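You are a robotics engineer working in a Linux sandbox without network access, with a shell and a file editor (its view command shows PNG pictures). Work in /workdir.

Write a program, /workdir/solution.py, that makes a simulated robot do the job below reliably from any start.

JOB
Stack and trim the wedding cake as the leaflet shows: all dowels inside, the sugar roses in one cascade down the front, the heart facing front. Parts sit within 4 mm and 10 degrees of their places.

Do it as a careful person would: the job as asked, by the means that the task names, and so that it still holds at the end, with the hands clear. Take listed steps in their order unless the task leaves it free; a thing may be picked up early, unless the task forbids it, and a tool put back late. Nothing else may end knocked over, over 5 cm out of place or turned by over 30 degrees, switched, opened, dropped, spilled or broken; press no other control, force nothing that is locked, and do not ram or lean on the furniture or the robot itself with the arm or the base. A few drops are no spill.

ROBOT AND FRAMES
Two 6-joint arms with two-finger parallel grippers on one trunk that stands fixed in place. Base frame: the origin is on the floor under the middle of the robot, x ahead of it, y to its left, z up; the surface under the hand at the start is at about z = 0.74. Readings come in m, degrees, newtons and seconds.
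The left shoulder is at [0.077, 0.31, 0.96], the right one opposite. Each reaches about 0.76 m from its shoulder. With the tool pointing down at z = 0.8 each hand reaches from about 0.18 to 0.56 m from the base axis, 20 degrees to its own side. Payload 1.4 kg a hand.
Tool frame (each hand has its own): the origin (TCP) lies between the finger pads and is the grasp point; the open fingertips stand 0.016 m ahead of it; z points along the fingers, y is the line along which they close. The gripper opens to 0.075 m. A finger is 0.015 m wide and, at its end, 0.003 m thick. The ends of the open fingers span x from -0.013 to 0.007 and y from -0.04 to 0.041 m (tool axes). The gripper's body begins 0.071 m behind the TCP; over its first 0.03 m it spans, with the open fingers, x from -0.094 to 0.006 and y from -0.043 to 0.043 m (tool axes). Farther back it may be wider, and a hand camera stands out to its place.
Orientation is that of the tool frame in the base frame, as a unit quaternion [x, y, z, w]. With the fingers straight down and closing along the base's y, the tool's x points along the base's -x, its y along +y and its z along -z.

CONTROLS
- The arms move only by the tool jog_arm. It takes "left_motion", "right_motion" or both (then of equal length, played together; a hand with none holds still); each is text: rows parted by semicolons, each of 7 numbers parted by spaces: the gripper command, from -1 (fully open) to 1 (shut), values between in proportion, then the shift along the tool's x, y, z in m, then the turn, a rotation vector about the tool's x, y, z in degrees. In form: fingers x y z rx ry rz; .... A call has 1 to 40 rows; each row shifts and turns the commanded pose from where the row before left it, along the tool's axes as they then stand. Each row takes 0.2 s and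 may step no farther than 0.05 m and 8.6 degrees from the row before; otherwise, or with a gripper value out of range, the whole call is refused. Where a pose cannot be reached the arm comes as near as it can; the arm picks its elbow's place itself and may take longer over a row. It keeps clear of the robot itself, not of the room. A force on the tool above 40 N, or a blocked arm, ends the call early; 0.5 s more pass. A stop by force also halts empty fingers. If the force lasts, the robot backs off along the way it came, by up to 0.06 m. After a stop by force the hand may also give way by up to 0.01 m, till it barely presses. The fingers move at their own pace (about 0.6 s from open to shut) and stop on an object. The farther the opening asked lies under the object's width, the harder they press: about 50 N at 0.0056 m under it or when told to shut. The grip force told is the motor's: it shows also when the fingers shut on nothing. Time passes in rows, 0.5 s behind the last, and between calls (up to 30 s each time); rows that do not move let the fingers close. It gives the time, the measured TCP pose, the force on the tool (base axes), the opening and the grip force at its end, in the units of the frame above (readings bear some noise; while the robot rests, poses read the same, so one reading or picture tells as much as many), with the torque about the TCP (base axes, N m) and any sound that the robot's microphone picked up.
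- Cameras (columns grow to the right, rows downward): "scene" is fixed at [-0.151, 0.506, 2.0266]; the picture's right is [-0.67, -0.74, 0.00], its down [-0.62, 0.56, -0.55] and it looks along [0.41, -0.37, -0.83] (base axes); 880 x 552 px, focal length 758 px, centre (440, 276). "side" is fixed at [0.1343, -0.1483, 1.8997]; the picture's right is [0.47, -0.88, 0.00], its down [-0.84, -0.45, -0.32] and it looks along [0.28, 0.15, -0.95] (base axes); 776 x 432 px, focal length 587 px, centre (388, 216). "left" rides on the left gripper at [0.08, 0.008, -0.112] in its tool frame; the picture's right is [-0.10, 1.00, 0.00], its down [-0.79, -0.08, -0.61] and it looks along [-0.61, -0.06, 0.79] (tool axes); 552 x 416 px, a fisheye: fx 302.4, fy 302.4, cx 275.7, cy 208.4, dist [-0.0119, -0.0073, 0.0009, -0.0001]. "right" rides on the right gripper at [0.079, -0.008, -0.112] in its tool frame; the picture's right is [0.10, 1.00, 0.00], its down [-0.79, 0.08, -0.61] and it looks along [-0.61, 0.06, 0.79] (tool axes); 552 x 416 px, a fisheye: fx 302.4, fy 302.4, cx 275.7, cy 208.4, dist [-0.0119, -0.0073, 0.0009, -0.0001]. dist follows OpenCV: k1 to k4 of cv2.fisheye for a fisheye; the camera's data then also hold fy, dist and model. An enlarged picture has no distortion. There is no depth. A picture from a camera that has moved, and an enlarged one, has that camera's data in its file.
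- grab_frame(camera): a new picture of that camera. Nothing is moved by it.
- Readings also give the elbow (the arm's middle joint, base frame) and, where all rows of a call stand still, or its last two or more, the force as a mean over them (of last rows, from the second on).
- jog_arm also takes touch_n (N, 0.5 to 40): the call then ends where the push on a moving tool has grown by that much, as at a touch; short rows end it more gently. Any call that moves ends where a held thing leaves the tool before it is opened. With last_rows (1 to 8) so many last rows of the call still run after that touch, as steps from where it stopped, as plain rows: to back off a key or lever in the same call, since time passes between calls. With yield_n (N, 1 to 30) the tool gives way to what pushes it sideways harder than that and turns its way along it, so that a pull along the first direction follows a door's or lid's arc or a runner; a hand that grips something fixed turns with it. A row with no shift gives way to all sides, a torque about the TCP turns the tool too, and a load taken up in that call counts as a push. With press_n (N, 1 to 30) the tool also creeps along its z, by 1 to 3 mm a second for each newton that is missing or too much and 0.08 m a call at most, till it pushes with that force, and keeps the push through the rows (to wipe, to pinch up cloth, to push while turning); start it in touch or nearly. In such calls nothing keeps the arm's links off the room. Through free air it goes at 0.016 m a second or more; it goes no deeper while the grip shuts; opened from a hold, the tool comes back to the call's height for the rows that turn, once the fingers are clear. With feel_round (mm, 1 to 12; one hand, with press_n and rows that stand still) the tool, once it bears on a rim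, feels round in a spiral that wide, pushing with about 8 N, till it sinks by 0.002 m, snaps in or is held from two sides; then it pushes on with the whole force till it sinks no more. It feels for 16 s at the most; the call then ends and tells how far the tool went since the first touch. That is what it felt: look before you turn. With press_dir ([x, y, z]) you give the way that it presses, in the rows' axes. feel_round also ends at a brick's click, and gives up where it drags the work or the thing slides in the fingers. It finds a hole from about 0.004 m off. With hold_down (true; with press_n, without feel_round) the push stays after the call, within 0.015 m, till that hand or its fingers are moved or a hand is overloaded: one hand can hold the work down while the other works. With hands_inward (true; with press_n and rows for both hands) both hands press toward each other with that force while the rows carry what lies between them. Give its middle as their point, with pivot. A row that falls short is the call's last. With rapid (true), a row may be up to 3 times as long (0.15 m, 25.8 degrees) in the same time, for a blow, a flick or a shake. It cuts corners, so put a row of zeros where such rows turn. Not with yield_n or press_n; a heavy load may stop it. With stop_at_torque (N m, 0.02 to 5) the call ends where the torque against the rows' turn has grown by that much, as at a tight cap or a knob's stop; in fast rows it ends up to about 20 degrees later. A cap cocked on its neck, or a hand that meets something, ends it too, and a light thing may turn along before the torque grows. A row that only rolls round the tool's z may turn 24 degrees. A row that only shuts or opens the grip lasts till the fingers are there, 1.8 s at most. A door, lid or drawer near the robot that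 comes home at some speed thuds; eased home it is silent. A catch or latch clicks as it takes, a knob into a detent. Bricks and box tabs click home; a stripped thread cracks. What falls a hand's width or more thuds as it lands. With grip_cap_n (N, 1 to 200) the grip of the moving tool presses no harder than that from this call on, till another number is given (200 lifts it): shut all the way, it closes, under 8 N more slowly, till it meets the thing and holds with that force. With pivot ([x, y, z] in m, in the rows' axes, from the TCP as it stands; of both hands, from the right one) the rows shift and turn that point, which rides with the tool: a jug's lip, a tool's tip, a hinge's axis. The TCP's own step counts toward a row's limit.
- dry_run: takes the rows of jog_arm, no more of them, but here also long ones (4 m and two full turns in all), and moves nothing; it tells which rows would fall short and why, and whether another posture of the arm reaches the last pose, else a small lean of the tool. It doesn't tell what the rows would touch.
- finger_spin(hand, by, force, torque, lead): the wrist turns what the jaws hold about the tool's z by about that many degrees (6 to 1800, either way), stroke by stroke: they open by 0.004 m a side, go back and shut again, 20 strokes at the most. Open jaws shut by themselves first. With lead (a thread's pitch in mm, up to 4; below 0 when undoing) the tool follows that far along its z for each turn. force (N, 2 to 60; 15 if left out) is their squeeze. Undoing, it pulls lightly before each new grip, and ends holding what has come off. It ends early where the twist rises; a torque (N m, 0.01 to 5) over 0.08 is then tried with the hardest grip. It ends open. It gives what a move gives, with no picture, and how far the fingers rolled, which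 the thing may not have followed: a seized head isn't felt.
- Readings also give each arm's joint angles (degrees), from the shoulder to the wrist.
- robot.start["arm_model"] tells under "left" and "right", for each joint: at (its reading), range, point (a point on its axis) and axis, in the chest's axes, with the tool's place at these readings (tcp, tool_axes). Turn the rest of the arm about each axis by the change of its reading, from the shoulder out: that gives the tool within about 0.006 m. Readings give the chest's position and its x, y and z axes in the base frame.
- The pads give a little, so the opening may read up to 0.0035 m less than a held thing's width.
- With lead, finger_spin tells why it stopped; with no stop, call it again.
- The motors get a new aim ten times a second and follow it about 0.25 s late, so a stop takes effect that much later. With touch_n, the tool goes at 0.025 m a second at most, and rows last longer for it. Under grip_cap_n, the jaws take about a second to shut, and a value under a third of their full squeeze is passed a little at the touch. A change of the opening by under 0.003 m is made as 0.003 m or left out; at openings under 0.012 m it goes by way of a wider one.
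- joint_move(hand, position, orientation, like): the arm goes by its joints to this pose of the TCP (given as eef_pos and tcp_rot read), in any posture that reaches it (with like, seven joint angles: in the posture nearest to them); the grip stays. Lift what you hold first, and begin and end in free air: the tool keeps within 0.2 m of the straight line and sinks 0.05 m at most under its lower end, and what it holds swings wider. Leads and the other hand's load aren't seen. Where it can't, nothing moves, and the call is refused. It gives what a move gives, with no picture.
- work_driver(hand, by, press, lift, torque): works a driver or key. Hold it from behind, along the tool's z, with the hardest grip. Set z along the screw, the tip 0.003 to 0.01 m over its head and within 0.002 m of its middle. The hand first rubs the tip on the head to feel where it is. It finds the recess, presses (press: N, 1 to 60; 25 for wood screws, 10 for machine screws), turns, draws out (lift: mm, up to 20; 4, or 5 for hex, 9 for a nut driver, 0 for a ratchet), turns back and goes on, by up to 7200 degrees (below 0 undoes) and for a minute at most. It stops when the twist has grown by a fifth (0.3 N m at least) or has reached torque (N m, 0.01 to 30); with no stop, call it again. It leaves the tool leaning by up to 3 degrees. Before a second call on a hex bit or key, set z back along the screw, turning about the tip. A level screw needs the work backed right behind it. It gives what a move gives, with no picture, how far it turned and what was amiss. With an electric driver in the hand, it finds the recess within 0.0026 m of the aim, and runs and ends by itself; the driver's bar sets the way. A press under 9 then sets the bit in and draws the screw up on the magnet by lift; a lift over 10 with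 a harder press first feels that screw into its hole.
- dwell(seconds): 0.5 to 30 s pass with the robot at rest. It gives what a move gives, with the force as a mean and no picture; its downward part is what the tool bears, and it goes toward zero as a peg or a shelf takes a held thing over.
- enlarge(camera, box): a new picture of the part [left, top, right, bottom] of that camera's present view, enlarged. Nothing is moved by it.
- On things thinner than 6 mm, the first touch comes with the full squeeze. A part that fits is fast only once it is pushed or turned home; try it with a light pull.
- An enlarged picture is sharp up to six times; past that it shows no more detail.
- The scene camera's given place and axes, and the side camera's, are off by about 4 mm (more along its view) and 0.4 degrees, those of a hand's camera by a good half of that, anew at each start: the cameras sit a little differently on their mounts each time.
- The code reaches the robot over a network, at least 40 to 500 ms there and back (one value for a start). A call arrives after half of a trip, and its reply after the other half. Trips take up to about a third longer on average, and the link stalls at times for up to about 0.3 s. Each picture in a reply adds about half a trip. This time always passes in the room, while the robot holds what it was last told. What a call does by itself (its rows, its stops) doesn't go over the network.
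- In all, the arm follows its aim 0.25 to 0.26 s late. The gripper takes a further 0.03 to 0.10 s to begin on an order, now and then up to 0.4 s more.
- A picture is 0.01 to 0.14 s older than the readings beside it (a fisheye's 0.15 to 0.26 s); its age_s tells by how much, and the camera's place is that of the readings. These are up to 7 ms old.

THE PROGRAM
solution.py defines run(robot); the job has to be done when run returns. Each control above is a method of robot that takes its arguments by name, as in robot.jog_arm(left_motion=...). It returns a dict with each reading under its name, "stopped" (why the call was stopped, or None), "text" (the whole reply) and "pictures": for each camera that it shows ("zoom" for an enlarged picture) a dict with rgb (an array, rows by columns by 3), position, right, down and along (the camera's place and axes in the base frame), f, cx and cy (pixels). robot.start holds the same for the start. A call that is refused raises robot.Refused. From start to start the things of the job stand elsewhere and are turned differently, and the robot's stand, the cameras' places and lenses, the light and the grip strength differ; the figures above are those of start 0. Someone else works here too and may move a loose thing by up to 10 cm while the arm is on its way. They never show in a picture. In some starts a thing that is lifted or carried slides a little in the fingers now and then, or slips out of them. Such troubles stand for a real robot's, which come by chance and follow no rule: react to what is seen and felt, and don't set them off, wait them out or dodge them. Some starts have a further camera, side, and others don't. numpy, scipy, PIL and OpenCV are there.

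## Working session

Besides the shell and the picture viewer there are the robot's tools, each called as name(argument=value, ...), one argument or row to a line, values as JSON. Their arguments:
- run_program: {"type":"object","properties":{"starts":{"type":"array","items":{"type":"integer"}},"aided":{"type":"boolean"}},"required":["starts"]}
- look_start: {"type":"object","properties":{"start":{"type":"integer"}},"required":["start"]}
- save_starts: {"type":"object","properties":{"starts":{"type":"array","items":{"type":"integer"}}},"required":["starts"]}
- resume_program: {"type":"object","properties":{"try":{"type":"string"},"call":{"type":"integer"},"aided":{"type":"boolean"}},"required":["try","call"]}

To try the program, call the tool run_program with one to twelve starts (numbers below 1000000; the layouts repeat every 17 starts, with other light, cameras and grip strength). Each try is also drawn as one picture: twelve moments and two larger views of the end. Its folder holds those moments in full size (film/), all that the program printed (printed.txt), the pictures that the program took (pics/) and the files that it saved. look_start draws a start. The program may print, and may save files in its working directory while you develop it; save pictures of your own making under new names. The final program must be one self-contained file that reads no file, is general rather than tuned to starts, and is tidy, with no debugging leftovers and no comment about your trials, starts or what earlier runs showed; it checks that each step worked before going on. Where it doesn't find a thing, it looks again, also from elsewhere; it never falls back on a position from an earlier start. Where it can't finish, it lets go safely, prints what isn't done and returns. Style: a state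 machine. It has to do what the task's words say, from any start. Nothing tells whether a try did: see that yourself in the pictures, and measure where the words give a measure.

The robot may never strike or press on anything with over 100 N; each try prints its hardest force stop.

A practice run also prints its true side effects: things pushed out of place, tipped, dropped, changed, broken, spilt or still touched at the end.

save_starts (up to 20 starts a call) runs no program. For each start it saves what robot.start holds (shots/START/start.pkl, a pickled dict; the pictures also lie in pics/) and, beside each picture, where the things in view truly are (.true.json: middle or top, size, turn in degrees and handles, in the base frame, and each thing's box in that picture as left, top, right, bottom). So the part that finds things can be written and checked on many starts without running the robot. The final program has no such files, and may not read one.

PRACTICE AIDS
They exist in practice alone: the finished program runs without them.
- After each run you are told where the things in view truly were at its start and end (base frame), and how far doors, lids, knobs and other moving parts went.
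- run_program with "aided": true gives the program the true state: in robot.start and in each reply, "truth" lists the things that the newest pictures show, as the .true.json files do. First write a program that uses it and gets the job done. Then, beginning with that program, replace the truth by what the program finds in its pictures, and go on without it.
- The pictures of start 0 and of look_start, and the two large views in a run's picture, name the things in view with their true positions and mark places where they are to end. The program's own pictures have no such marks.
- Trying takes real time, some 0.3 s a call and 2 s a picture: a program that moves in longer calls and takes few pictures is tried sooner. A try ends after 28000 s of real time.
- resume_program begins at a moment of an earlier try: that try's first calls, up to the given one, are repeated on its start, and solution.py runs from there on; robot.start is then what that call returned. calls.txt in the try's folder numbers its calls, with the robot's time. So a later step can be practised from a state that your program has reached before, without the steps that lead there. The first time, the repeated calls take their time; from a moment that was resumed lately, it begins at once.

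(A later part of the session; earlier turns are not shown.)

run_program(
  starts=[408,425,442,459,476,493,510,527],
  aided=true,
)

```text
start 408: the program ran to its end; ended at 428 s after 138 calls; force stops 0; side effects: none; picture: runs/013_start408/film.png
truly, at the start (base frame, m): long dowel middle [0.578, 0.251, 0.786], turned -82.0 degrees; long dowel middle [0.585, 0.202, 0.786], turned -82.0 degrees; long dowel middle [0.592, 0.152, 0.786], turned -82.0 degrees; long dowel middle [0.599, 0.103, 0.786], turned -82.0 degrees; medium cake tier middle [0.388, 0.21, 0.786], turned 90.0 degrees; short dowel middle [0.532, 0.219, 0.777], turned -82.0 degrees; short dowel middle [0.539, 0.17, 0.777], turned -82.0 degrees; short dowel middle [0.546, 0.12, 0.777], turned -82.0 degrees; small cake tier middle [0.375, -0.352, 0.78], turned -147.0 degrees; blue sugar rose middle [0.599, -0.29, 0.775], turned -96.0 degrees; pink sugar rose middle [0.592, -0.349, 0.775], turned -96.0 degrees; blue sugar rose middle [0.586, -0.409, 0.775], turned -96.0 degrees; pink sugar rose middle [0.542, -0.314, 0.775], turned -96.0 degrees; blue sugar rose middle [0.535, -0.373, 0.775], turned -96.0 degrees; heart topper middle [0.457, -0.537, 0.78], turned 138.0 degrees; sugar flower block middle [0.565, -0.346, 0.754], turned -96.0 degrees
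truly, at the end (base frame, m): long dowel middle [0.578, 0.251, 0.786], turned -82.0 degrees; long dowel middle [0.585, 0.202, 0.786], turned -82.0 degrees; long dowel middle [0.592, 0.152, 0.786], turned -82.0 degrees; long dowel middle [0.599, 0.103, 0.786], turned -82.0 degrees; medium cake tier middle [0.343, 0.2, 0.786], turned 69.0 degrees; short dowel middle [0.532, 0.219, 0.777], turned -82.0 degrees; short dowel middle [0.539, 0.17, 0.777], turned -82.0 degrees; short dowel middle [0.546, 0.12, 0.777], turned -82.0 degrees; small cake tier middle [0.356, -0.349, 0.78], turned -145.0 degrees; blue sugar rose middle [0.599, -0.29, 0.775], turned -96.0 degrees; pink sugar rose middle [0.592, -0.349, 0.775], turned -96.0 degrees; blue sugar rose middle [0.586, -0.409, 0.775], turned -96.0 degrees; pink sugar rose middle [0.542, -0.314, 0.775], turned -96.0 degrees; blue sugar rose middle [0.535, -0.373, 0.775], turned -96.0 degrees; heart topper middle [0.457, -0.537, 0.78], turned 138.0 degrees; sugar flower block middle [0.565, -0.346, 0.754], turned -96.0 degrees

start 425: the program ran to its end; ended at 405 s after 138 calls; force stops 0; side effects: none; picture: runs/013_start425/film.png
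truly, at the start (base frame, m): long dowel middle [0.578, 0.251, 0.786], turned -82.0 degrees; long dowel middle [0.585, 0.202, 0.786], turned -82.0 degrees; long dowel middle [0.592, 0.152, 0.786], turned -82.0 degrees; long dowel middle [0.599, 0.103, 0.786], turned -82.0 degrees; medium cake tier middle [0.388, 0.21, 0.786], turned 90.0 degrees; short dowel middle [0.532, 0.219, 0.777], turned -82.0 degrees; short dowel middle [0.539, 0.17, 0.777], turned -82.0 degrees; short dowel middle [0.546, 0.12, 0.777], turned -82.0 degrees; small cake tier middle [0.375, -0.352, 0.78], turned -147.0 degrees; blue sugar rose middle [0.599, -0.29, 0.775], turned -96.0 degrees; pink sugar rose middle [0.592, -0.349, 0.775], turned -96.0 degrees; blue sugar rose middle [0.586, -0.409, 0.775], turned -96.0 degrees; pink sugar rose middle [0.542, -0.314, 0.775], turned -96.0 degrees; blue sugar rose middle [0.535, -0.373, 0.775], turned -96.0 degrees; heart topper middle [0.457, -0.537, 0.78], turned 138.0 degrees; sugar flower block middle [0.565, -0.346, 0.754], turned -96.0 degrees
truly, at the end (base frame, m): long dowel middle [0.578, 0.251, 0.786], turned -82.0 degrees; long dowel middle [0.585, 0.202, 0.786], turned -82.0 degrees; long dowel middle [0.592, 0.152, 0.786], turned -82.0 degrees; long dowel middle [0.599, 0.103, 0.786], turned -82.0 degrees; medium cake tier middle [0.34, 0.198, 0.786], turned 71.0 degrees; short dowel middle [0.532, 0.219, 0.777], turned -82.0 degrees; short dowel middle [0.539, 0.17, 0.777], turned -82.0 degrees; short dowel middle [0.546, 0.12, 0.777], turned -82.0 degrees; small cake tier middle [0.35, -0.351, 0.78], turned -147.0 degrees; blue sugar rose middle [0.599, -0.29, 0.775], turned -96.0 degrees; pink sugar rose middle [0.592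, -0.349, 0.775], turned -96.0 degrees; blue sugar rose middle [0.586, -0.409, 0.775], turned -96.0 degrees; pink sugar rose middle [0.542, -0.314, 0.775], turned -96.0 degrees; blue sugar rose middle [0.535, -0.373, 0.775], turned -96.0 degrees; heart topper middle [0.457, -0.537, 0.78], turned 138.0 degrees; sugar flower block middle [0.565, -0.346, 0.754], turned -96.0 degrees

start 442: the program ran to its end; ended at 429 s after 138 calls; force stops 0; side effects: tier middle broken; picture: runs/013_start442/film.png
truly, at the start (base frame, m): long dowel middle [0.578, 0.251, 0.786], turned -82.0 degrees; long dowel middle [0.585, 0.202, 0.786], turned -82.0 degrees; long dowel middle [0.592, 0.152, 0.786], turned -82.0 degrees; long dowel middle [0.599, 0.103, 0.786], turned -82.0 degrees; medium cake tier middle [0.388, 0.21, 0.786], turned 90.0 degrees; short dowel middle [0.532, 0.219, 0.777], turned -82.0 degrees; short dowel middle [0.539, 0.17, 0.777], turned -82.0 degrees; short dowel middle [0.546, 0.12, 0.777], turned -82.0 degrees; small cake tier middle [0.375, -0.352, 0.78], turned -147.0 degrees; blue sugar rose middle [0.599, -0.29, 0.775], turned -96.0 degrees; pink sugar rose middle [0.592, -0.349, 0.775], turned -96.0 degrees; blue sugar rose middle [0.586, -0.409, 0.775], turned -96.0 degrees; pink sugar rose middle [0.542, -0.314, 0.775], turned -96.0 degrees; blue sugar rose middle [0.535, -0.373, 0.775], turned -96.0 degrees; heart topper middle [0.457, -0.537, 0.78], turned 138.0 degrees; sugar flower block middle [0.565, -0.346, 0.754], turned -96.0 degrees
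truly, at the end (base frame, m): long dowel middle [0.578, 0.251, 0.786], turned -82.0 degrees; long dowel middle [0.585, 0.202, 0.786], turned -82.0 degrees; long dowel middle [0.592, 0.152, 0.786], turned -82.0 degrees; long dowel middle [0.599, 0.103, 0.786], turned -82.0 degrees; medium cake tier middle [0.339, 0.201, 0.786], turned 60.0 degrees; short dowel middle [0.532, 0.219, 0.777], turned -82.0 degrees; short dowel middle [0.539, 0.17, 0.777], turned -82.0 degrees; short dowel middle [0.546, 0.12, 0.777], turned -82.0 degrees; small cake tier middle [0.351, -0.351, 0.78], turned -146.0 degrees; blue sugar rose middle [0.599, -0.29, 0.775], turned -96.0 degrees; pink sugar rose middle [0.592, -0.349, 0.775], turned -96.0 degrees; blue sugar rose middle [0.586, -0.409, 0.775], turned -96.0 degrees; pink sugar rose middle [0.542, -0.314, 0.775], turned -96.0 degrees; blue sugar rose middle [0.535, -0.373, 0.775], turned -96.0 degrees; heart topper middle [0.457, -0.537, 0.78], turned 138.0 degrees; sugar flower block middle [0.565, -0.346, 0.754], turned -96.0 degrees

start 459: the program ran to its end; ended at 358 s after 122 calls; force stops 0; side effects: tier middle broken; tier top broken; picture: runs/013_start459/film.png
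truly, at the start (base frame, m): long dowel middle [0.578, 0.251, 0.786], turned -82.0 degrees; long dowel middle [0.585, 0.202, 0.786], turned -82.0 degrees; long dowel middle [0.592, 0.152, 0.786], turned -82.0 degrees; long dowel middle [0.599, 0.103, 0.786], turned -82.0 degrees; medium cake tier middle [0.388, 0.21, 0.786], turned 90.0 degrees; short dowel middle [0.532, 0.219, 0.777], turned -82.0 degrees; short dowel middle [0.539, 0.17, 0.777], turned -82.0 degrees; short dowel middle [0.546, 0.12, 0.777], turned -82.0 degrees; small cake tier middle [0.375, -0.352, 0.78], turned -147.0 degrees; blue sugar rose middle [0.599, -0.29, 0.775], turned -96.0 degrees; pink sugar rose middle [0.592, -0.349, 0.775], turned -96.0 degrees; blue sugar rose middle [0.586, -0.409, 0.775], turned -96.0 degrees; pink sugar rose middle [0.542, -0.314, 0.775], turned -96.0 degrees; blue sugar rose middle [0.535, -0.373, 0.775], turned -96.0 degrees; heart topper middle [0.457, -0.537, 0.78], turned 138.0 degrees; sugar flower block middle [0.565, -0.346, 0.754], turned -96.0 degrees
truly, at the end (base frame, m): long dowel middle [0.578, 0.251, 0.786], turned -82.0 degrees; long dowel middle [0.585, 0.202, 0.786], turned -82.0 degrees; long dowel middle [0.592, 0.152, 0.786], turned -82.0 degrees; long dowel middle [0.599, 0.103, 0.786], turned -82.0 degrees; medium cake tier middle [0.357, 0.203, 0.786], turned 34.0 degrees; short dowel middle [0.532, 0.219, 0.777], turned -82.0 degrees; short dowel middle [0.539, 0.17, 0.777], turned -82.0 degrees; short dowel middle [0.546, 0.12, 0.777], turned -82.0 degrees; small cake tier middle [0.344, -0.351, 0.78], turned -147.0 degrees; blue sugar rose middle [0.599, -0.29, 0.775], turned -96.0 degrees; pink sugar rose middle [0.592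, -0.349, 0.775], turned -96.0 degrees; blue sugar rose middle [0.586, -0.409, 0.775], turned -96.0 degrees; pink sugar rose middle [0.542, -0.314, 0.775], turned -96.0 degrees; blue sugar rose middle [0.535, -0.373, 0.775], turned -96.0 degrees; heart topper middle [0.457, -0.537, 0.78], turned 138.0 degrees; dowel block middle [0.564, 0.173, 0.754], turned -82.0 degrees

start 476: the program ran to its end; ended at 157 s after 58 calls; force stops 0; side effects: tier middle broken; tier top broken; picture: runs/013_start476/film.png
truly, at the start (base frame, m): long dowel middle [0.578, 0.251, 0.786], turned -82.0 degrees; long dowel middle [0.585, 0.202, 0.786], turned -82.0 degrees; long dowel middle [0.592, 0.152, 0.786], turned -82.0 degrees; long dowel middle [0.599, 0.103, 0.786], turned -82.0 degrees; medium cake tier middle [0.388, 0.21, 0.786], turned 90.0 degrees; short dowel middle [0.532, 0.219, 0.777], turned -82.0 degrees; short dowel middle [0.539, 0.17, 0.777], turned -82.0 degrees; short dowel middle [0.546, 0.12, 0.777], turned -82.0 degrees; small cake tier middle [0.375, -0.352, 0.78], turned -147.0 degrees; blue sugar rose middle [0.599, -0.29, 0.775], turned -96.0 degrees; pink sugar rose middle [0.592, -0.349, 0.775], turned -96.0 degrees; blue sugar rose middle [0.586, -0.409, 0.775], turned -96.0 degrees; pink sugar rose middle [0.542, -0.314, 0.775], turned -96.0 degrees; blue sugar rose middle [0.535, -0.373, 0.775], turned -96.0 degrees; heart topper middle [0.457, -0.537, 0.78], turned 138.0 degrees; sugar flower block middle [0.565, -0.346, 0.754], turned -96.0 degrees
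truly, at the end (base frame, m): long dowel middle [0.578, 0.251, 0.786], turned -82.0 degrees; long dowel middle [0.585, 0.202, 0.786], turned -82.0 degrees; long dowel middle [0.592, 0.152, 0.786], turned -82.0 degrees; long dowel middle [0.599, 0.103, 0.786], turned -82.0 degrees; medium cake tier middle [0.378, 0.207, 0.786], turned 76.0 degrees; short dowel middle [0.532, 0.219, 0.777], turned -82.0 degrees; short dowel middle [0.539, 0.17, 0.777], turned -82.0 degrees; short dowel middle [0.546, 0.12, 0.777], turned -82.0 degrees; small cake tier middle [0.364, -0.352, 0.78], turned -147.0 degrees; blue sugar rose middle [0.599, -0.29, 0.775], turned -96.0 degrees; pink sugar rose middle [0.592, -0.349, 0.775], turned -96.0 degrees; blue sugar rose middle [0.586, -0.409, 0.775], turned -96.0 degrees; pink sugar rose middle [0.542, -0.314, 0.775], turned -96.0 degrees; blue sugar rose middle [0.535, -0.373, 0.775], turned -96.0 degrees; heart topper middle [0.457, -0.537, 0.78], turned 138.0 degrees; dowel block middle [0.564, 0.173, 0.754], turned -82.0 degrees

start 493: the program ran to its end; ended at 462 s after 170 calls; force stops 0; side effects: none; picture: runs/013_start493/film.png
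truly, at the start (base frame, m): long dowel middle [0.578, 0.251, 0.786], turned -82.0 degrees; long dowel middle [0.585, 0.202, 0.786], turned -82.0 degrees; long dowel middle [0.592, 0.152, 0.786], turned -82.0 degrees; long dowel middle [0.599, 0.103, 0.786], turned -82.0 degrees; medium cake tier middle [0.388, 0.21, 0.786], turned 90.0 degrees; short dowel middle [0.532, 0.219, 0.777], turned -82.0 degrees; short dowel middle [0.539, 0.17, 0.777], turned -82.0 degrees; short dowel middle [0.546, 0.12, 0.777], turned -82.0 degrees; small cake tier middle [0.375, -0.352, 0.78], turned -147.0 degrees; blue sugar rose middle [0.599, -0.29, 0.775], turned -96.0 degrees; pink sugar rose middle [0.592, -0.349, 0.775], turned -96.0 degrees; blue sugar rose middle [0.586, -0.409, 0.775], turned -96.0 degrees; pink sugar rose middle [0.542, -0.314, 0.775], turned -96.0 degrees; blue sugar rose middle [0.535, -0.373, 0.775], turned -96.0 degrees; heart topper middle [0.457, -0.537, 0.78], turned 138.0 degrees; sugar flower block middle [0.565, -0.346, 0.754], turned -96.0 degrees
truly, at the end (base frame, m): long dowel middle [0.578, 0.251, 0.786], turned -82.0 degrees; long dowel middle [0.585, 0.202, 0.786], turned -82.0 degrees; long dowel middle [0.592, 0.152, 0.786], turned -82.0 degrees; long dowel middle [0.599, 0.103, 0.786], turned -82.0 degrees; medium cake tier middle [0.335, 0.19, 0.786], turned -19.0 degrees; short dowel middle [0.532, 0.219, 0.777], turned -82.0 degrees; short dowel middle [0.539, 0.17, 0.777], turned -82.0 degrees; short dowel middle [0.546, 0.12, 0.777], turned -82.0 degrees; small cake tier middle [0.356, -0.354, 0.78], turned -150.0 degrees; blue sugar rose middle [0.599, -0.29, 0.775], turned -96.0 degrees; pink sugar rose middle [0.592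, -0.349, 0.775], turned -96.0 degrees; blue sugar rose middle [0.586, -0.409, 0.775], turned -96.0 degrees; pink sugar rose middle [0.542, -0.314, 0.775], turned -96.0 degrees; blue sugar rose middle [0.535, -0.373, 0.775], turned -96.0 degrees; heart topper middle [0.457, -0.537, 0.78], turned 138.0 degrees; sugar flower block middle [0.565, -0.346, 0.754], turned -96.0 degrees

start 510: the program ran to its end; ended at 456 s after 170 calls; force stops 0; side effects: tier middle broken; picture: runs/013_start510/film.png
truly, at the start (base frame, m): long dowel middle [0.578, 0.251, 0.786], turned -82.0 degrees; long dowel middle [0.585, 0.202, 0.786], turned -82.0 degrees; long dowel middle [0.592, 0.152, 0.786], turned -82.0 degrees; long dowel middle [0.599, 0.103, 0.786], turned -82.0 degrees; medium cake tier middle [0.388, 0.21, 0.786], turned 90.0 degrees; short dowel middle [0.532, 0.219, 0.777], turned -82.0 degrees; short dowel middle [0.539, 0.17, 0.777], turned -82.0 degrees; short dowel middle [0.546, 0.12, 0.777], turned -82.0 degrees; small cake tier middle [0.375, -0.352, 0.78], turned -147.0 degrees; blue sugar rose middle [0.599, -0.29, 0.775], turned -96.0 degrees; pink sugar rose middle [0.592, -0.349, 0.775], turned -96.0 degrees; blue sugar rose middle [0.586, -0.409, 0.775], turned -96.0 degrees; pink sugar rose middle [0.542, -0.314, 0.775], turned -96.0 degrees; blue sugar rose middle [0.535, -0.373, 0.775], turned -96.0 degrees; heart topper middle [0.457, -0.537, 0.78], turned 138.0 degrees; sugar flower block middle [0.565, -0.346, 0.754], turned -96.0 degrees
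truly, at the end (base frame, m): long dowel middle [0.578, 0.251, 0.786], turned -82.0 degrees; long dowel middle [0.585, 0.202, 0.786], turned -82.0 degrees; long dowel middle [0.592, 0.152, 0.786], turned -82.0 degrees; long dowel middle [0.599, 0.103, 0.786], turned -82.0 degrees; medium cake tier middle [0.35, 0.202, 0.786], turned 18.0 degrees; short dowel middle [0.532, 0.219, 0.777], turned -82.0 degrees; short dowel middle [0.539, 0.17, 0.777], turned -82.0 degrees; short dowel middle [0.546, 0.12, 0.777], turned -82.0 degrees; small cake tier middle [0.352, -0.349, 0.78], turned -145.0 degrees; blue sugar rose middle [0.599, -0.29, 0.775], turned -96.0 degrees; pink sugar rose middle [0.592, -0.349, 0.775], turned -96.0 degrees; blue sugar rose middle [0.586, -0.409, 0.775], turned -96.0 degrees; pink sugar rose middle [0.542, -0.314, 0.775], turned -96.0 degrees; blue sugar rose middle [0.535, -0.373, 0.775], turned -96.0 degrees; heart topper middle [0.457, -0.537, 0.78], turned 138.0 degrees; sugar flower block middle [0.565, -0.346, 0.754], turned -96.0 degrees

start 527: the program ran to its end; ended at 509 s after 234 calls; force stops 0; side effects: none; picture: runs/013_start527/film.png
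truly, at the start (base frame, m): long dowel middle [0.578, 0.251, 0.786], turned -82.0 degrees; long dowel middle [0.585, 0.202, 0.786], turned -82.0 degrees; long dowel middle [0.592, 0.152, 0.786], turned -82.0 degrees; long dowel middle [0.599, 0.103, 0.786], turned -82.0 degrees; medium cake tier middle [0.388, 0.21, 0.786], turned 90.0 degrees; short dowel middle [0.532, 0.219, 0.777], turned -82.0 degrees; short dowel middle [0.539, 0.17, 0.777], turned -82.0 degrees; short dowel middle [0.546, 0.12, 0.777], turned -82.0 degrees; small cake tier middle [0.375, -0.352, 0.78], turned -147.0 degrees; blue sugar rose middle [0.599, -0.29, 0.775], turned -96.0 degrees; pink sugar rose middle [0.592, -0.349, 0.775], turned -96.0 degrees; blue sugar rose middle [0.586, -0.409, 0.775], turned -96.0 degrees; pink sugar rose middle [0.542, -0.314, 0.775], turned -96.0 degrees; blue sugar rose middle [0.535, -0.373, 0.775], turned -96.0 degrees; heart topper middle [0.457, -0.537, 0.78], turned 138.0 degrees; sugar flower block middle [0.565, -0.346, 0.754], turned -96.0 degrees
truly, at the end (base frame, m): long dowel middle [0.578, 0.251, 0.786], turned -82.0 degrees; long dowel middle [0.585, 0.202, 0.786], turned -82.0 degrees; long dowel middle [0.592, 0.152, 0.786], turned -82.0 degrees; long dowel middle [0.599, 0.103, 0.786], turned -82.0 degrees; medium cake tier middle [0.342, 0.205, 0.786], turned 37.0 degrees; short dowel middle [0.532, 0.219, 0.777], turned -82.0 degrees; short dowel middle [0.539, 0.17, 0.777], turned -82.0 degrees; short dowel middle [0.546, 0.12, 0.777], turned -82.0 degrees; small cake tier middle [0.352, -0.349, 0.78], turned -145.0 degrees; blue sugar rose middle [0.599, -0.29, 0.775], turned -96.0 degrees; pink sugar rose middle [0.592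, -0.349, 0.775], turned -96.0 degrees; blue sugar rose middle [0.586, -0.409, 0.775], turned -96.0 degrees; pink sugar rose middle [0.542, -0.314, 0.775], turned -96.0 degrees; blue sugar rose middle [0.535, -0.373, 0.775], turned -96.0 degrees; heart topper middle [0.457, -0.537, 0.78], turned 138.0 degrees; sugar flower block middle [0.565, -0.346, 0.754], turned -96.0 degrees
```

```bash
cd /workdir && for d in runs/013_*; do grep -v RESYNC $d/log.txt; done
```

```text
medium (7.9,): 
  | c17.1/4.3 16.0/5.4 15.3/7.5 14.8/5.5 up 13.7/6.8 13.7/6.4 (36,89) 13.7/6.2 (37,88) 13.7/6.5 (39,86) 13.8/7.1 
  | c16.4/7.0 15.1/16.8 14.7/5.0 14.6/4.5 up 13.7/6.5 13.6/6.3 (35,84) 13.6/6.1 (36,83) 13.6/5.8 (37,80) 13.8/7.0 
  | c16.8/5.7 15.6/6.5 15.1/3.9 14.6/8.1 up 14.0/4.9 14.0/4.7 (37,78) 14.0/4.5 (37,76) 14.0/4.8 (39,72) 14.1/4.6 
  | c16.5/6.9 15.2/6.8 14.8/5.3 14.7/4.6 up 13.8/5.7 13.8/6.6 (37,71) 13.8/5.8 (37,71) 13.8/5.4 (38,69) 13.8/5.7 
small (7.9,): 
  | c15.6/9.1 14.9/5.5 14.8/5.3 14.7/14.2 up 13.8/5.0 13.8/5.9 (31,-147) 13.8/5.8 (30,-147) 13.8/5.5 (31,-147) 13.8/5.5 
  | c16.0/5.8 14.4/4.1 14.3/4.3 14.3/3.9 up 13.6/6.4 13.6/7.2 (30,-146) 13.6/6.3 (30,-146) 13.6/6.6 (31,-146) 13.6/6.7 
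  | c15.4/14.0 14.4/7.4 13.9/5.1 13.9/5.3 up 13.9/5.3 13.9/4.3 (31,-146) 13.9/5.2 (30,-146) 13.9/5.1 (31,-146) 14.0/5.3 
  | c15.6/6.7 15.5/6.3 15.4/6.0 15.4/5.9 up 14.0/5.2 14.0/5.3 (30,-145) 14.0/5.1 (30,-145) 14.0/4.6 (30,-145) 14.0/4.7 
medium (9,): 
  | c16.0/5.7 15.2/6.7 14.8/5.6 14.4/8.3 up 14.0/5.2 14.0/5.7 (37,88) 14.0/5.3 (38,87) 14.0/5.6 (39,85) 14.0/5.7 
  | c16.4/7.7 15.2/7.6 14.8/5.3 14.4/7.6 up 14.0/5.4 14.0/5.7 (37,82) 14.0/5.9 (37,82) 14.0/5.2 (40,80) 14.0/6.2 
  | c16.4/9.4 15.4/5.4 14.4/6.3 14.4/6.3 up 13.6/6.9 13.4/6.7 (35,78) 13.4/6.3 (36,77) 13.4/6.4 (38,75) 13.4/7.0 
  | c16.0/9.8 15.2/5.7 14.4/6.3 14.2/5.4 up 13.4/6.8 13.4/6.7 (36,73) 13.4/6.8 (38,72) 13.4/6.0 (38,71) 13.6/6.6 
small (9,): 
  | c15.2/7.1 13.8/5.2 13.8/6.0 13.8/5.7 up 13.8/6.3 13.8/5.5 (31,-146) 13.8/5.8 (31,-146) 13.8/5.6 (30,-146) 13.8/5.8 
  | c15.2/8.2 14.0/6.2 13.8/5.7 13.8/5.8 up 13.8/5.5 13.8/6.0 (31,-146) 13.8/5.4 (31,-146) 13.8/5.3 (30,-146) 13.8/5.7 
  | c15.6/9.4 15.2/6.3 14.8/6.3 14.4/16.9 up 13.8/5.1 13.8/5.0 (30,-146) 13.8/5.4 (30,-146) 13.8/5.7 (31,-146) 13.8/5.8 
  | c16.0/10.5 15.4/7.4 15.2/7.0 15.2/6.8 up 14.0/5.5 14.0/6.1 (30,-147) 14.0/5.5 (30,-147) 14.0/5.3 (30,-147) 14.0/5.2 
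medium (10,): 
  | c16.2/9.3 15.2/18.7 14.5/6.4 14.2/8.1 up 13.2/7.3 13.2/7.1 (36,88) 13.2/7.3 (37,86) 12.9/6.6 (39,81) 13.2/6.5 
  | c15.5/9.5 14.5/18.1 13.9/6.0 13.5/7.9 up 12.9/8.1 12.5/7.9 (36,78) 12.5/7.5 (36,77) 12.5/7.6 (38,74) 12.5/7.2 
  | c15.5/10.6 14.5/5.3 13.9/6.6 13.5/6.2 up 12.9/6.2 12.9/7.1 (36,73) 12.9/7.1 (37,72) 12.9/6.4 (39,69) 12.9/6.7 
  | c15.5/9.5 14.5/18.8 13.9/6.3 13.5/8.0 up 12.9/6.2 12.9/5.9 (36,66) 12.9/6.4 (36,64) 12.5/8.1 (38,60) 12.5/7.7 
small (10,): 
  | c15.2/7.6 13.9/9.6 13.5/7.8 13.2/7.7 up 13.2/7.6 13.2/7.1 (31,-147) 13.2/7.0 (31,-147) 13.2/7.4 (31,-147) 13.2/7.5 
  | c15.5/8.7 14.2/6.9 13.5/7.9 13.2/6.8 up 13.2/7.1 13.2/7.7 (30,-147) 13.2/7.7 (31,-147) 13.2/6.8 (30,-147) 13.2/6.8 
  | c15.5/9.0 14.5/17.6 13.9/5.8 13.5/8.3 up 13.5/7.1 13.5/7.6 (30,-146) 13.5/6.9 (30,-146) 13.5/6.9 (31,-146) 13.5/7.0 
  | c15.5/10.2 14.9/6.1 14.2/7.0 13.9/6.9 up 13.5/6.5 13.2/6.7 (30,-146) 13.2/7.4 (30,-146) 13.2/7.1 (30,-146) 13.2/7.3 
medium (12,): 
  | c16.2/9.4 15.1/11.8 14.4/8.2 14.0/7.6 up 13.0/8.2 12.6/7.8 (37,88) 12.6/7.3 (38,87) 12.6/7.2 (39,83) 12.2/9.3 
  | c15.1/8.9 14.0/11.6 13.3/8.2 13.0/13.2 up 11.9/8.6 11.9/8.4 (36,81) 11.9/8.5 (36,79) 11.9/7.6 (39,73) 11.5/7.7 
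  | c14.8/10.1 13.7/12.1 13.0/8.7 13.0/7.6 up 11.2/10.4 11.2/10.1 (35,69) 11.2/9.5 (36,66) 10.8/7.9 (38,54) 8.3/15.6 
small (12,): 
  | c15.1/7.3 13.7/7.8 13.7/7.1 13.7/7.5 up 12.2/9.8 12.2/8.6 (31,-147) 12.2/8.8 (31,-147) 12.2/9.1 (31,-147) 12.2/10.0 
  | c14.8/6.8 13.3/7.7 12.2/10.7 12.2/10.3 up 11.9/9.9 11.9/9.2 (31,-147) 11.9/9.9 (30,-147) 11.9/8.9 (31,-147) 11.9/9.6 
  | c14.0/9.7 12.2/9.8 12.2/8.4 12.2/8.6 up 11.9/8.8 11.9/8.0 (30,-147) 11.9/9.0 (30,-147) 11.9/8.7 (30,-147) 12.2/9.7 
  | c13.0/8.2 11.9/11.1 11.5/10.2 11.5/9.9 up 11.5/10.2 11.5/10.1 (31,-147) 11.5/9.6 (30,-147) 11.5/9.6 (31,-147) 11.5/9.8 
medium (14,): 
  | c16.0/10.8 14.5/9.8 13.8/12.5 13.2/9.9 up 12.0/10.0 11.8/9.3 (37,87) 11.8/8.9 (38,83) 9.5/11.8 (39,79) 9.5/11.2 
small (14,): 
  | c15.0/12.9 13.2/10.6 12.7/8.7 12.7/8.2 up 11.8/13.3 11.5/11.0 (31,-147) 11.5/10.4 (30,-147) 11.5/10.4 (30,-147) 11.5/10.4 
  | c13.2/8.3 11.8/8.0 10.7/16.1 10.3/14.0 up 10.0/12.8 10.0/13.3 (31,-147) 10.0/12.8 (30,-147) 10.0/12.4 (30,-147) 10.0/13.2 
medium (5, 9): 
  | c16.1/2.3 16.1/1.6 16.0/1.9 16.0/2.0 c15.6/7.1 14.8/9.2 14.3/6.7 14.3/6.4 up 13.5/7.3 13.5/7.1 (37,88) 13.3/6.8 (39,85) 13.3/6.6 (40,84) 13.5/7.1 
  | c16.1/2.6 16.0/1.4 15.6/2.4 15.6/2.4 c14.6/6.4 14.4/5.1 14.1/7.3 13.9/7.1 up 13.7/5.9 13.7/5.8 (37,81) 13.7/6.1 (38,79) 0.0/21.2 (76,38) 0.0/21.6 
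  | c16.5/6.5 15.8/3.4 15.2/3.0 15.2/3.0 c14.6/7.2 14.4/5.6 14.4/6.2 14.4/6.3 up 13.5/6.3 13.5/7.1 (36,37) 13.5/6.2 (37,36) 13.3/6.7 (39,30) 13.5/5.8 
  | c16.5/5.7 16.0/3.5 15.4/2.6 15.4/2.8 c14.6/6.6 14.4/4.8 14.4/6.0 14.4/5.4 up 13.5/6.1 13.5/6.0 (38,26) 13.5/5.7 (38,23) 0.0/30.7 (76,-19) 0.0/31.2 
small (5, 9): 
  | c14.6/1.7 14.8/2.6 14.8/3.1 14.8/2.9 c14.3/7.2 14.1/5.6 13.9/5.0 13.9/5.3 up 13.9/4.9 13.9/5.1 (31,-147) 13.9/5.4 (32,-147) 13.9/5.8 (33,-148) 13.9/5.2 
  | c16.5/3.2 15.8/2.4 16.0/3.0 16.0/3.1 c15.4/7.6 14.8/5.2 14.4/7.3 14.3/7.0 up 13.9/5.0 13.9/4.8 (30,-149) 13.9/5.3 (31,-149) 13.9/5.3 (32,-150) 13.9/5.3 
  | c16.1/6.2 15.8/3.2 15.6/3.1 15.6/3.2 c14.4/5.4 14.1/8.6 13.7/7.2 13.7/6.5 up 13.7/6.2 13.7/6.6 (30,-150) 13.7/6.6 (30,-150) 13.7/6.7 (30,-150) 13.7/6.6 
  | c16.3/3.2 15.4/2.4 15.4/2.0 15.4/2.1 c14.6/5.7 14.4/5.1 13.9/7.1 13.7/6.2 up 13.7/5.5 13.7/5.8 (31,-150) 13.7/5.8 (30,-150) 13.7/6.4 (31,-150) 13.7/6.0 
medium (6, 11): 
  | c16.8/6.1 15.6/17.0 15.6/2.9 15.6/2.1 c14.8/9.8 14.4/9.2 14.0/7.4 14.0/7.5 up 13.2/7.1 13.2/10.0 (35,87) 12.8/8.0 (37,84) 0.0/38.8 (74,44) 0.0/38.5 
  | c16.0/2.3 16.0/4.1 15.6/2.4 15.6/2.4 c14.8/6.7 14.0/9.4 13.6/7.8 13.6/7.2 up 13.2/7.5 13.2/7.2 (36,42) 13.2/7.4 (38,41) 12.4/6.9 (39,38) 12.8/7.9 
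  | c15.6/4.4 14.8/1.9 14.4/2.6 14.4/3.6 c13.6/7.4 13.2/6.9 12.8/8.9 12.8/8.1 up 12.4/7.5 12.4/7.6 (36,35) 12.4/7.2 (37,33) 12.4/7.1 (38,28) 12.4/7.6 
  | c15.2/4.7 14.4/1.4 14.0/3.6 14.0/2.5 c13.2/6.5 12.8/7.7 12.4/9.2 12.4/7.5 up 12.4/8.2 12.4/8.0 (35,27) 12.4/8.1 (36,25) 12.4/7.4 (39,20) 12.4/7.2 
small (6, 11): 
  | c15.6/2.8 16.0/3.4 16.0/3.3 16.0/3.2 c15.2/7.2 14.4/6.5 14.0/7.6 13.6/8.6 up 13.6/7.5 13.6/7.5 (31,-146) 13.6/7.0 (30,-146) 13.6/7.7 (31,-146) 13.6/7.0 
  | c15.2/3.8 14.8/3.3 14.8/3.0 14.8/3.1 c14.4/6.9 13.6/7.6 13.6/9.7 13.2/8.3 up 13.2/7.8 13.2/7.8 (30,-146) 13.2/7.5 (30,-146) 13.2/8.0 (30,-146) 13.2/7.6 
  | c14.4/3.7 14.4/3.6 14.4/3.8 14.4/3.8 c14.0/7.0 13.6/7.2 13.2/6.9 13.2/8.9 up 12.8/8.1 12.8/7.9 (31,-145) 12.8/8.2 (31,-145) 12.8/8.1 (31,-145) 12.8/8.2 
  | c16.0/4.4 15.2/2.8 15.2/3.0 15.2/3.0 c14.4/9.1 13.6/8.3 13.6/7.8 13.6/7.2 up 12.8/7.5 12.8/8.0 (31,-145) 12.8/8.1 (31,-145) 12.8/7.2 (30,-145) 12.8/6.9 
medium (5, 7, 9, 11): 
  | c16.5/5.5 16.0/3.7 15.5/3.2 15.5/2.3 c15.2/4.6 15.0/3.1 15.0/3.5 15.0/3.1 c14.7/7.8 14.3/5.9 14.3/5.7 14.3/5.8 c14.0/8.8 13.8/8.1 13.8/6.9 13.8/7.2 up 13.0/7.8 13.0/7.1 (35,88) 13.0/7.4 (37,86) 12.5/7.2 (39,79) 12.3/8.9 
  | c15.0/2.7 15.0/2.3 15.0/1.5 15.0/1.8 c14.5/3.1 14.5/4.1 14.3/3.7 14.3/3.5 c13.5/7.1 13.5/6.1 13.5/5.7 13.2/5.5 c13.0/8.8 13.0/8.2 13.0/7.3 13.0/8.0 up 12.3/8.5 12.3/8.1 (36,75) 12.3/9.1 (37,73) 12.0/9.6 (39,64) 11.5/8.4 
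  | c15.0/2.7 15.0/1.7 15.0/2.0 15.0/1.9 c14.7/3.7 14.5/3.4 14.3/3.4 14.0/3.2 c13.8/8.0 13.2/6.2 13.2/6.4 13.2/5.5 c13.0/8.3 13.0/8.4 13.0/8.5 13.0/7.6 up 12.3/7.6 12.3/8.2 (36,59) 12.3/8.0 (37,58) 12.3/8.0 (39,54) 12.3/8.3 
  | c16.0/3.8 15.0/2.2 15.0/2.0 15.0/1.7 c14.7/3.7 14.5/3.1 14.5/3.5 14.3/2.9 c13.5/7.2 13.5/5.3 13.5/5.5 13.5/5.8 c13.0/8.7 13.0/8.0 13.0/7.3 13.0/8.4 up 12.3/8.0 12.3/8.3 (35,52) 12.3/7.4 (36,50) 11.8/9.3 (39,40) 11.8/8.5 
small (5, 7, 9, 11): 
  | c15.8/3.2 15.8/3.6 15.8/3.6 15.8/3.4 c15.8/2.9 15.8/3.2 15.8/3.5 15.8/3.1 c15.2/7.3 15.0/5.4 14.7/5.0 14.3/7.6 c13.8/7.9 13.8/7.8 13.5/7.0 13.5/7.2 up 13.2/8.1 13.0/8.1 (31,-146) 13.0/7.9 (31,-146) 13.0/8.3 (31,-146) 13.0/7.6 
  | c16.0/3.6 14.7/3.2 14.5/3.0 14.5/3.1 c14.5/4.1 14.3/4.1 14.3/3.7 14.3/3.6 c13.8/7.7 13.5/6.1 13.5/6.3 13.5/5.8 c13.2/8.6 13.0/8.2 13.0/8.1 13.0/8.2 up 13.0/7.9 13.0/8.0 (30,-146) 13.0/7.8 (30,-146) 13.0/7.9 (31,-146) 13.0/7.8 
  | c14.5/2.4 14.5/2.8 14.5/2.7 14.5/3.0 c14.3/3.7 14.0/3.9 14.0/3.9 14.0/3.6 c13.5/6.7 13.2/6.1 13.2/6.2 13.2/5.6 c13.0/8.3 13.0/8.4 13.0/8.3 13.0/8.1 up 13.0/8.1 13.0/7.9 (30,-146) 13.0/7.8 (30,-146) 13.0/8.0 (31,-146) 13.0/8.2 
  | c14.3/3.9 14.3/3.4 14.3/3.6 14.3/3.1 c14.3/3.4 14.3/2.7 14.3/3.1 14.3/3.3 c13.8/7.7 13.5/6.1 13.5/6.1 13.5/5.2 c13.0/9.1 13.0/8.0 13.0/8.2 13.0/7.8 up 13.0/7.2 13.0/7.9 (30,-145) 13.0/8.1 (30,-145) 13.0/7.4 (30,-146) 13.0/7.4 
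```

```bash
cd /workdir && cat tools/mont.py && python3 tools/mont.py my/m1.png 3 0.7 $(for i in 1 2 3 4 5 6 7 8 9; do echo shots/$i/pics/000_scene.png; done) && python3 tools/mont.py my/m2.png 3 0.7 $(for i in 10 11 12 13 14 15 16 0; do echo shots/$i/pics/000_scene.png; done); python3 -c "import mujoco" 2>&1; pip list 2>/dev/null | head -40
```

```text
import sys, numpy as np, cv2
def mont(ims, cols, size=None):
    if size: ims=[cv2.resize(i,size,interpolation=cv2.INTER_AREA if i.shape[1]>size[0] else cv2.INTER_CUBIC) for i in ims]
    h=max(i.shape[0] for i in ims); w=max(i.shape[1] for i in ims)
    rows=(len(ims)+cols-1)//cols
    o=np.zeros((rows*h,cols*w,3),np.uint8)
    for k,i in enumerate(ims):
        o[k//cols*h:k//cols*h+i.shape[0],k%cols*w:k%cols*w+i.shape[1]]=i
    return o
if __name__=='__main__':
    out=sys.argv[1]; cols=int(sys.argv[2]); sc=float(sys.argv[3])
    ims=[]
    for f in sys.argv[4:]:
        i=cv2.imread(f); i=cv2.resize(i,None,fx=sc,fy=sc,interpolation=cv2.INTER_AREA if sc<1 else cv2.INTER_CUBIC)
        cv2.putText(i,f[-24:],(4,14),0,0.45,(0,0,255),1)
        ims.append(i)
    cv2.imwrite(out,mont(ims,cols))
```

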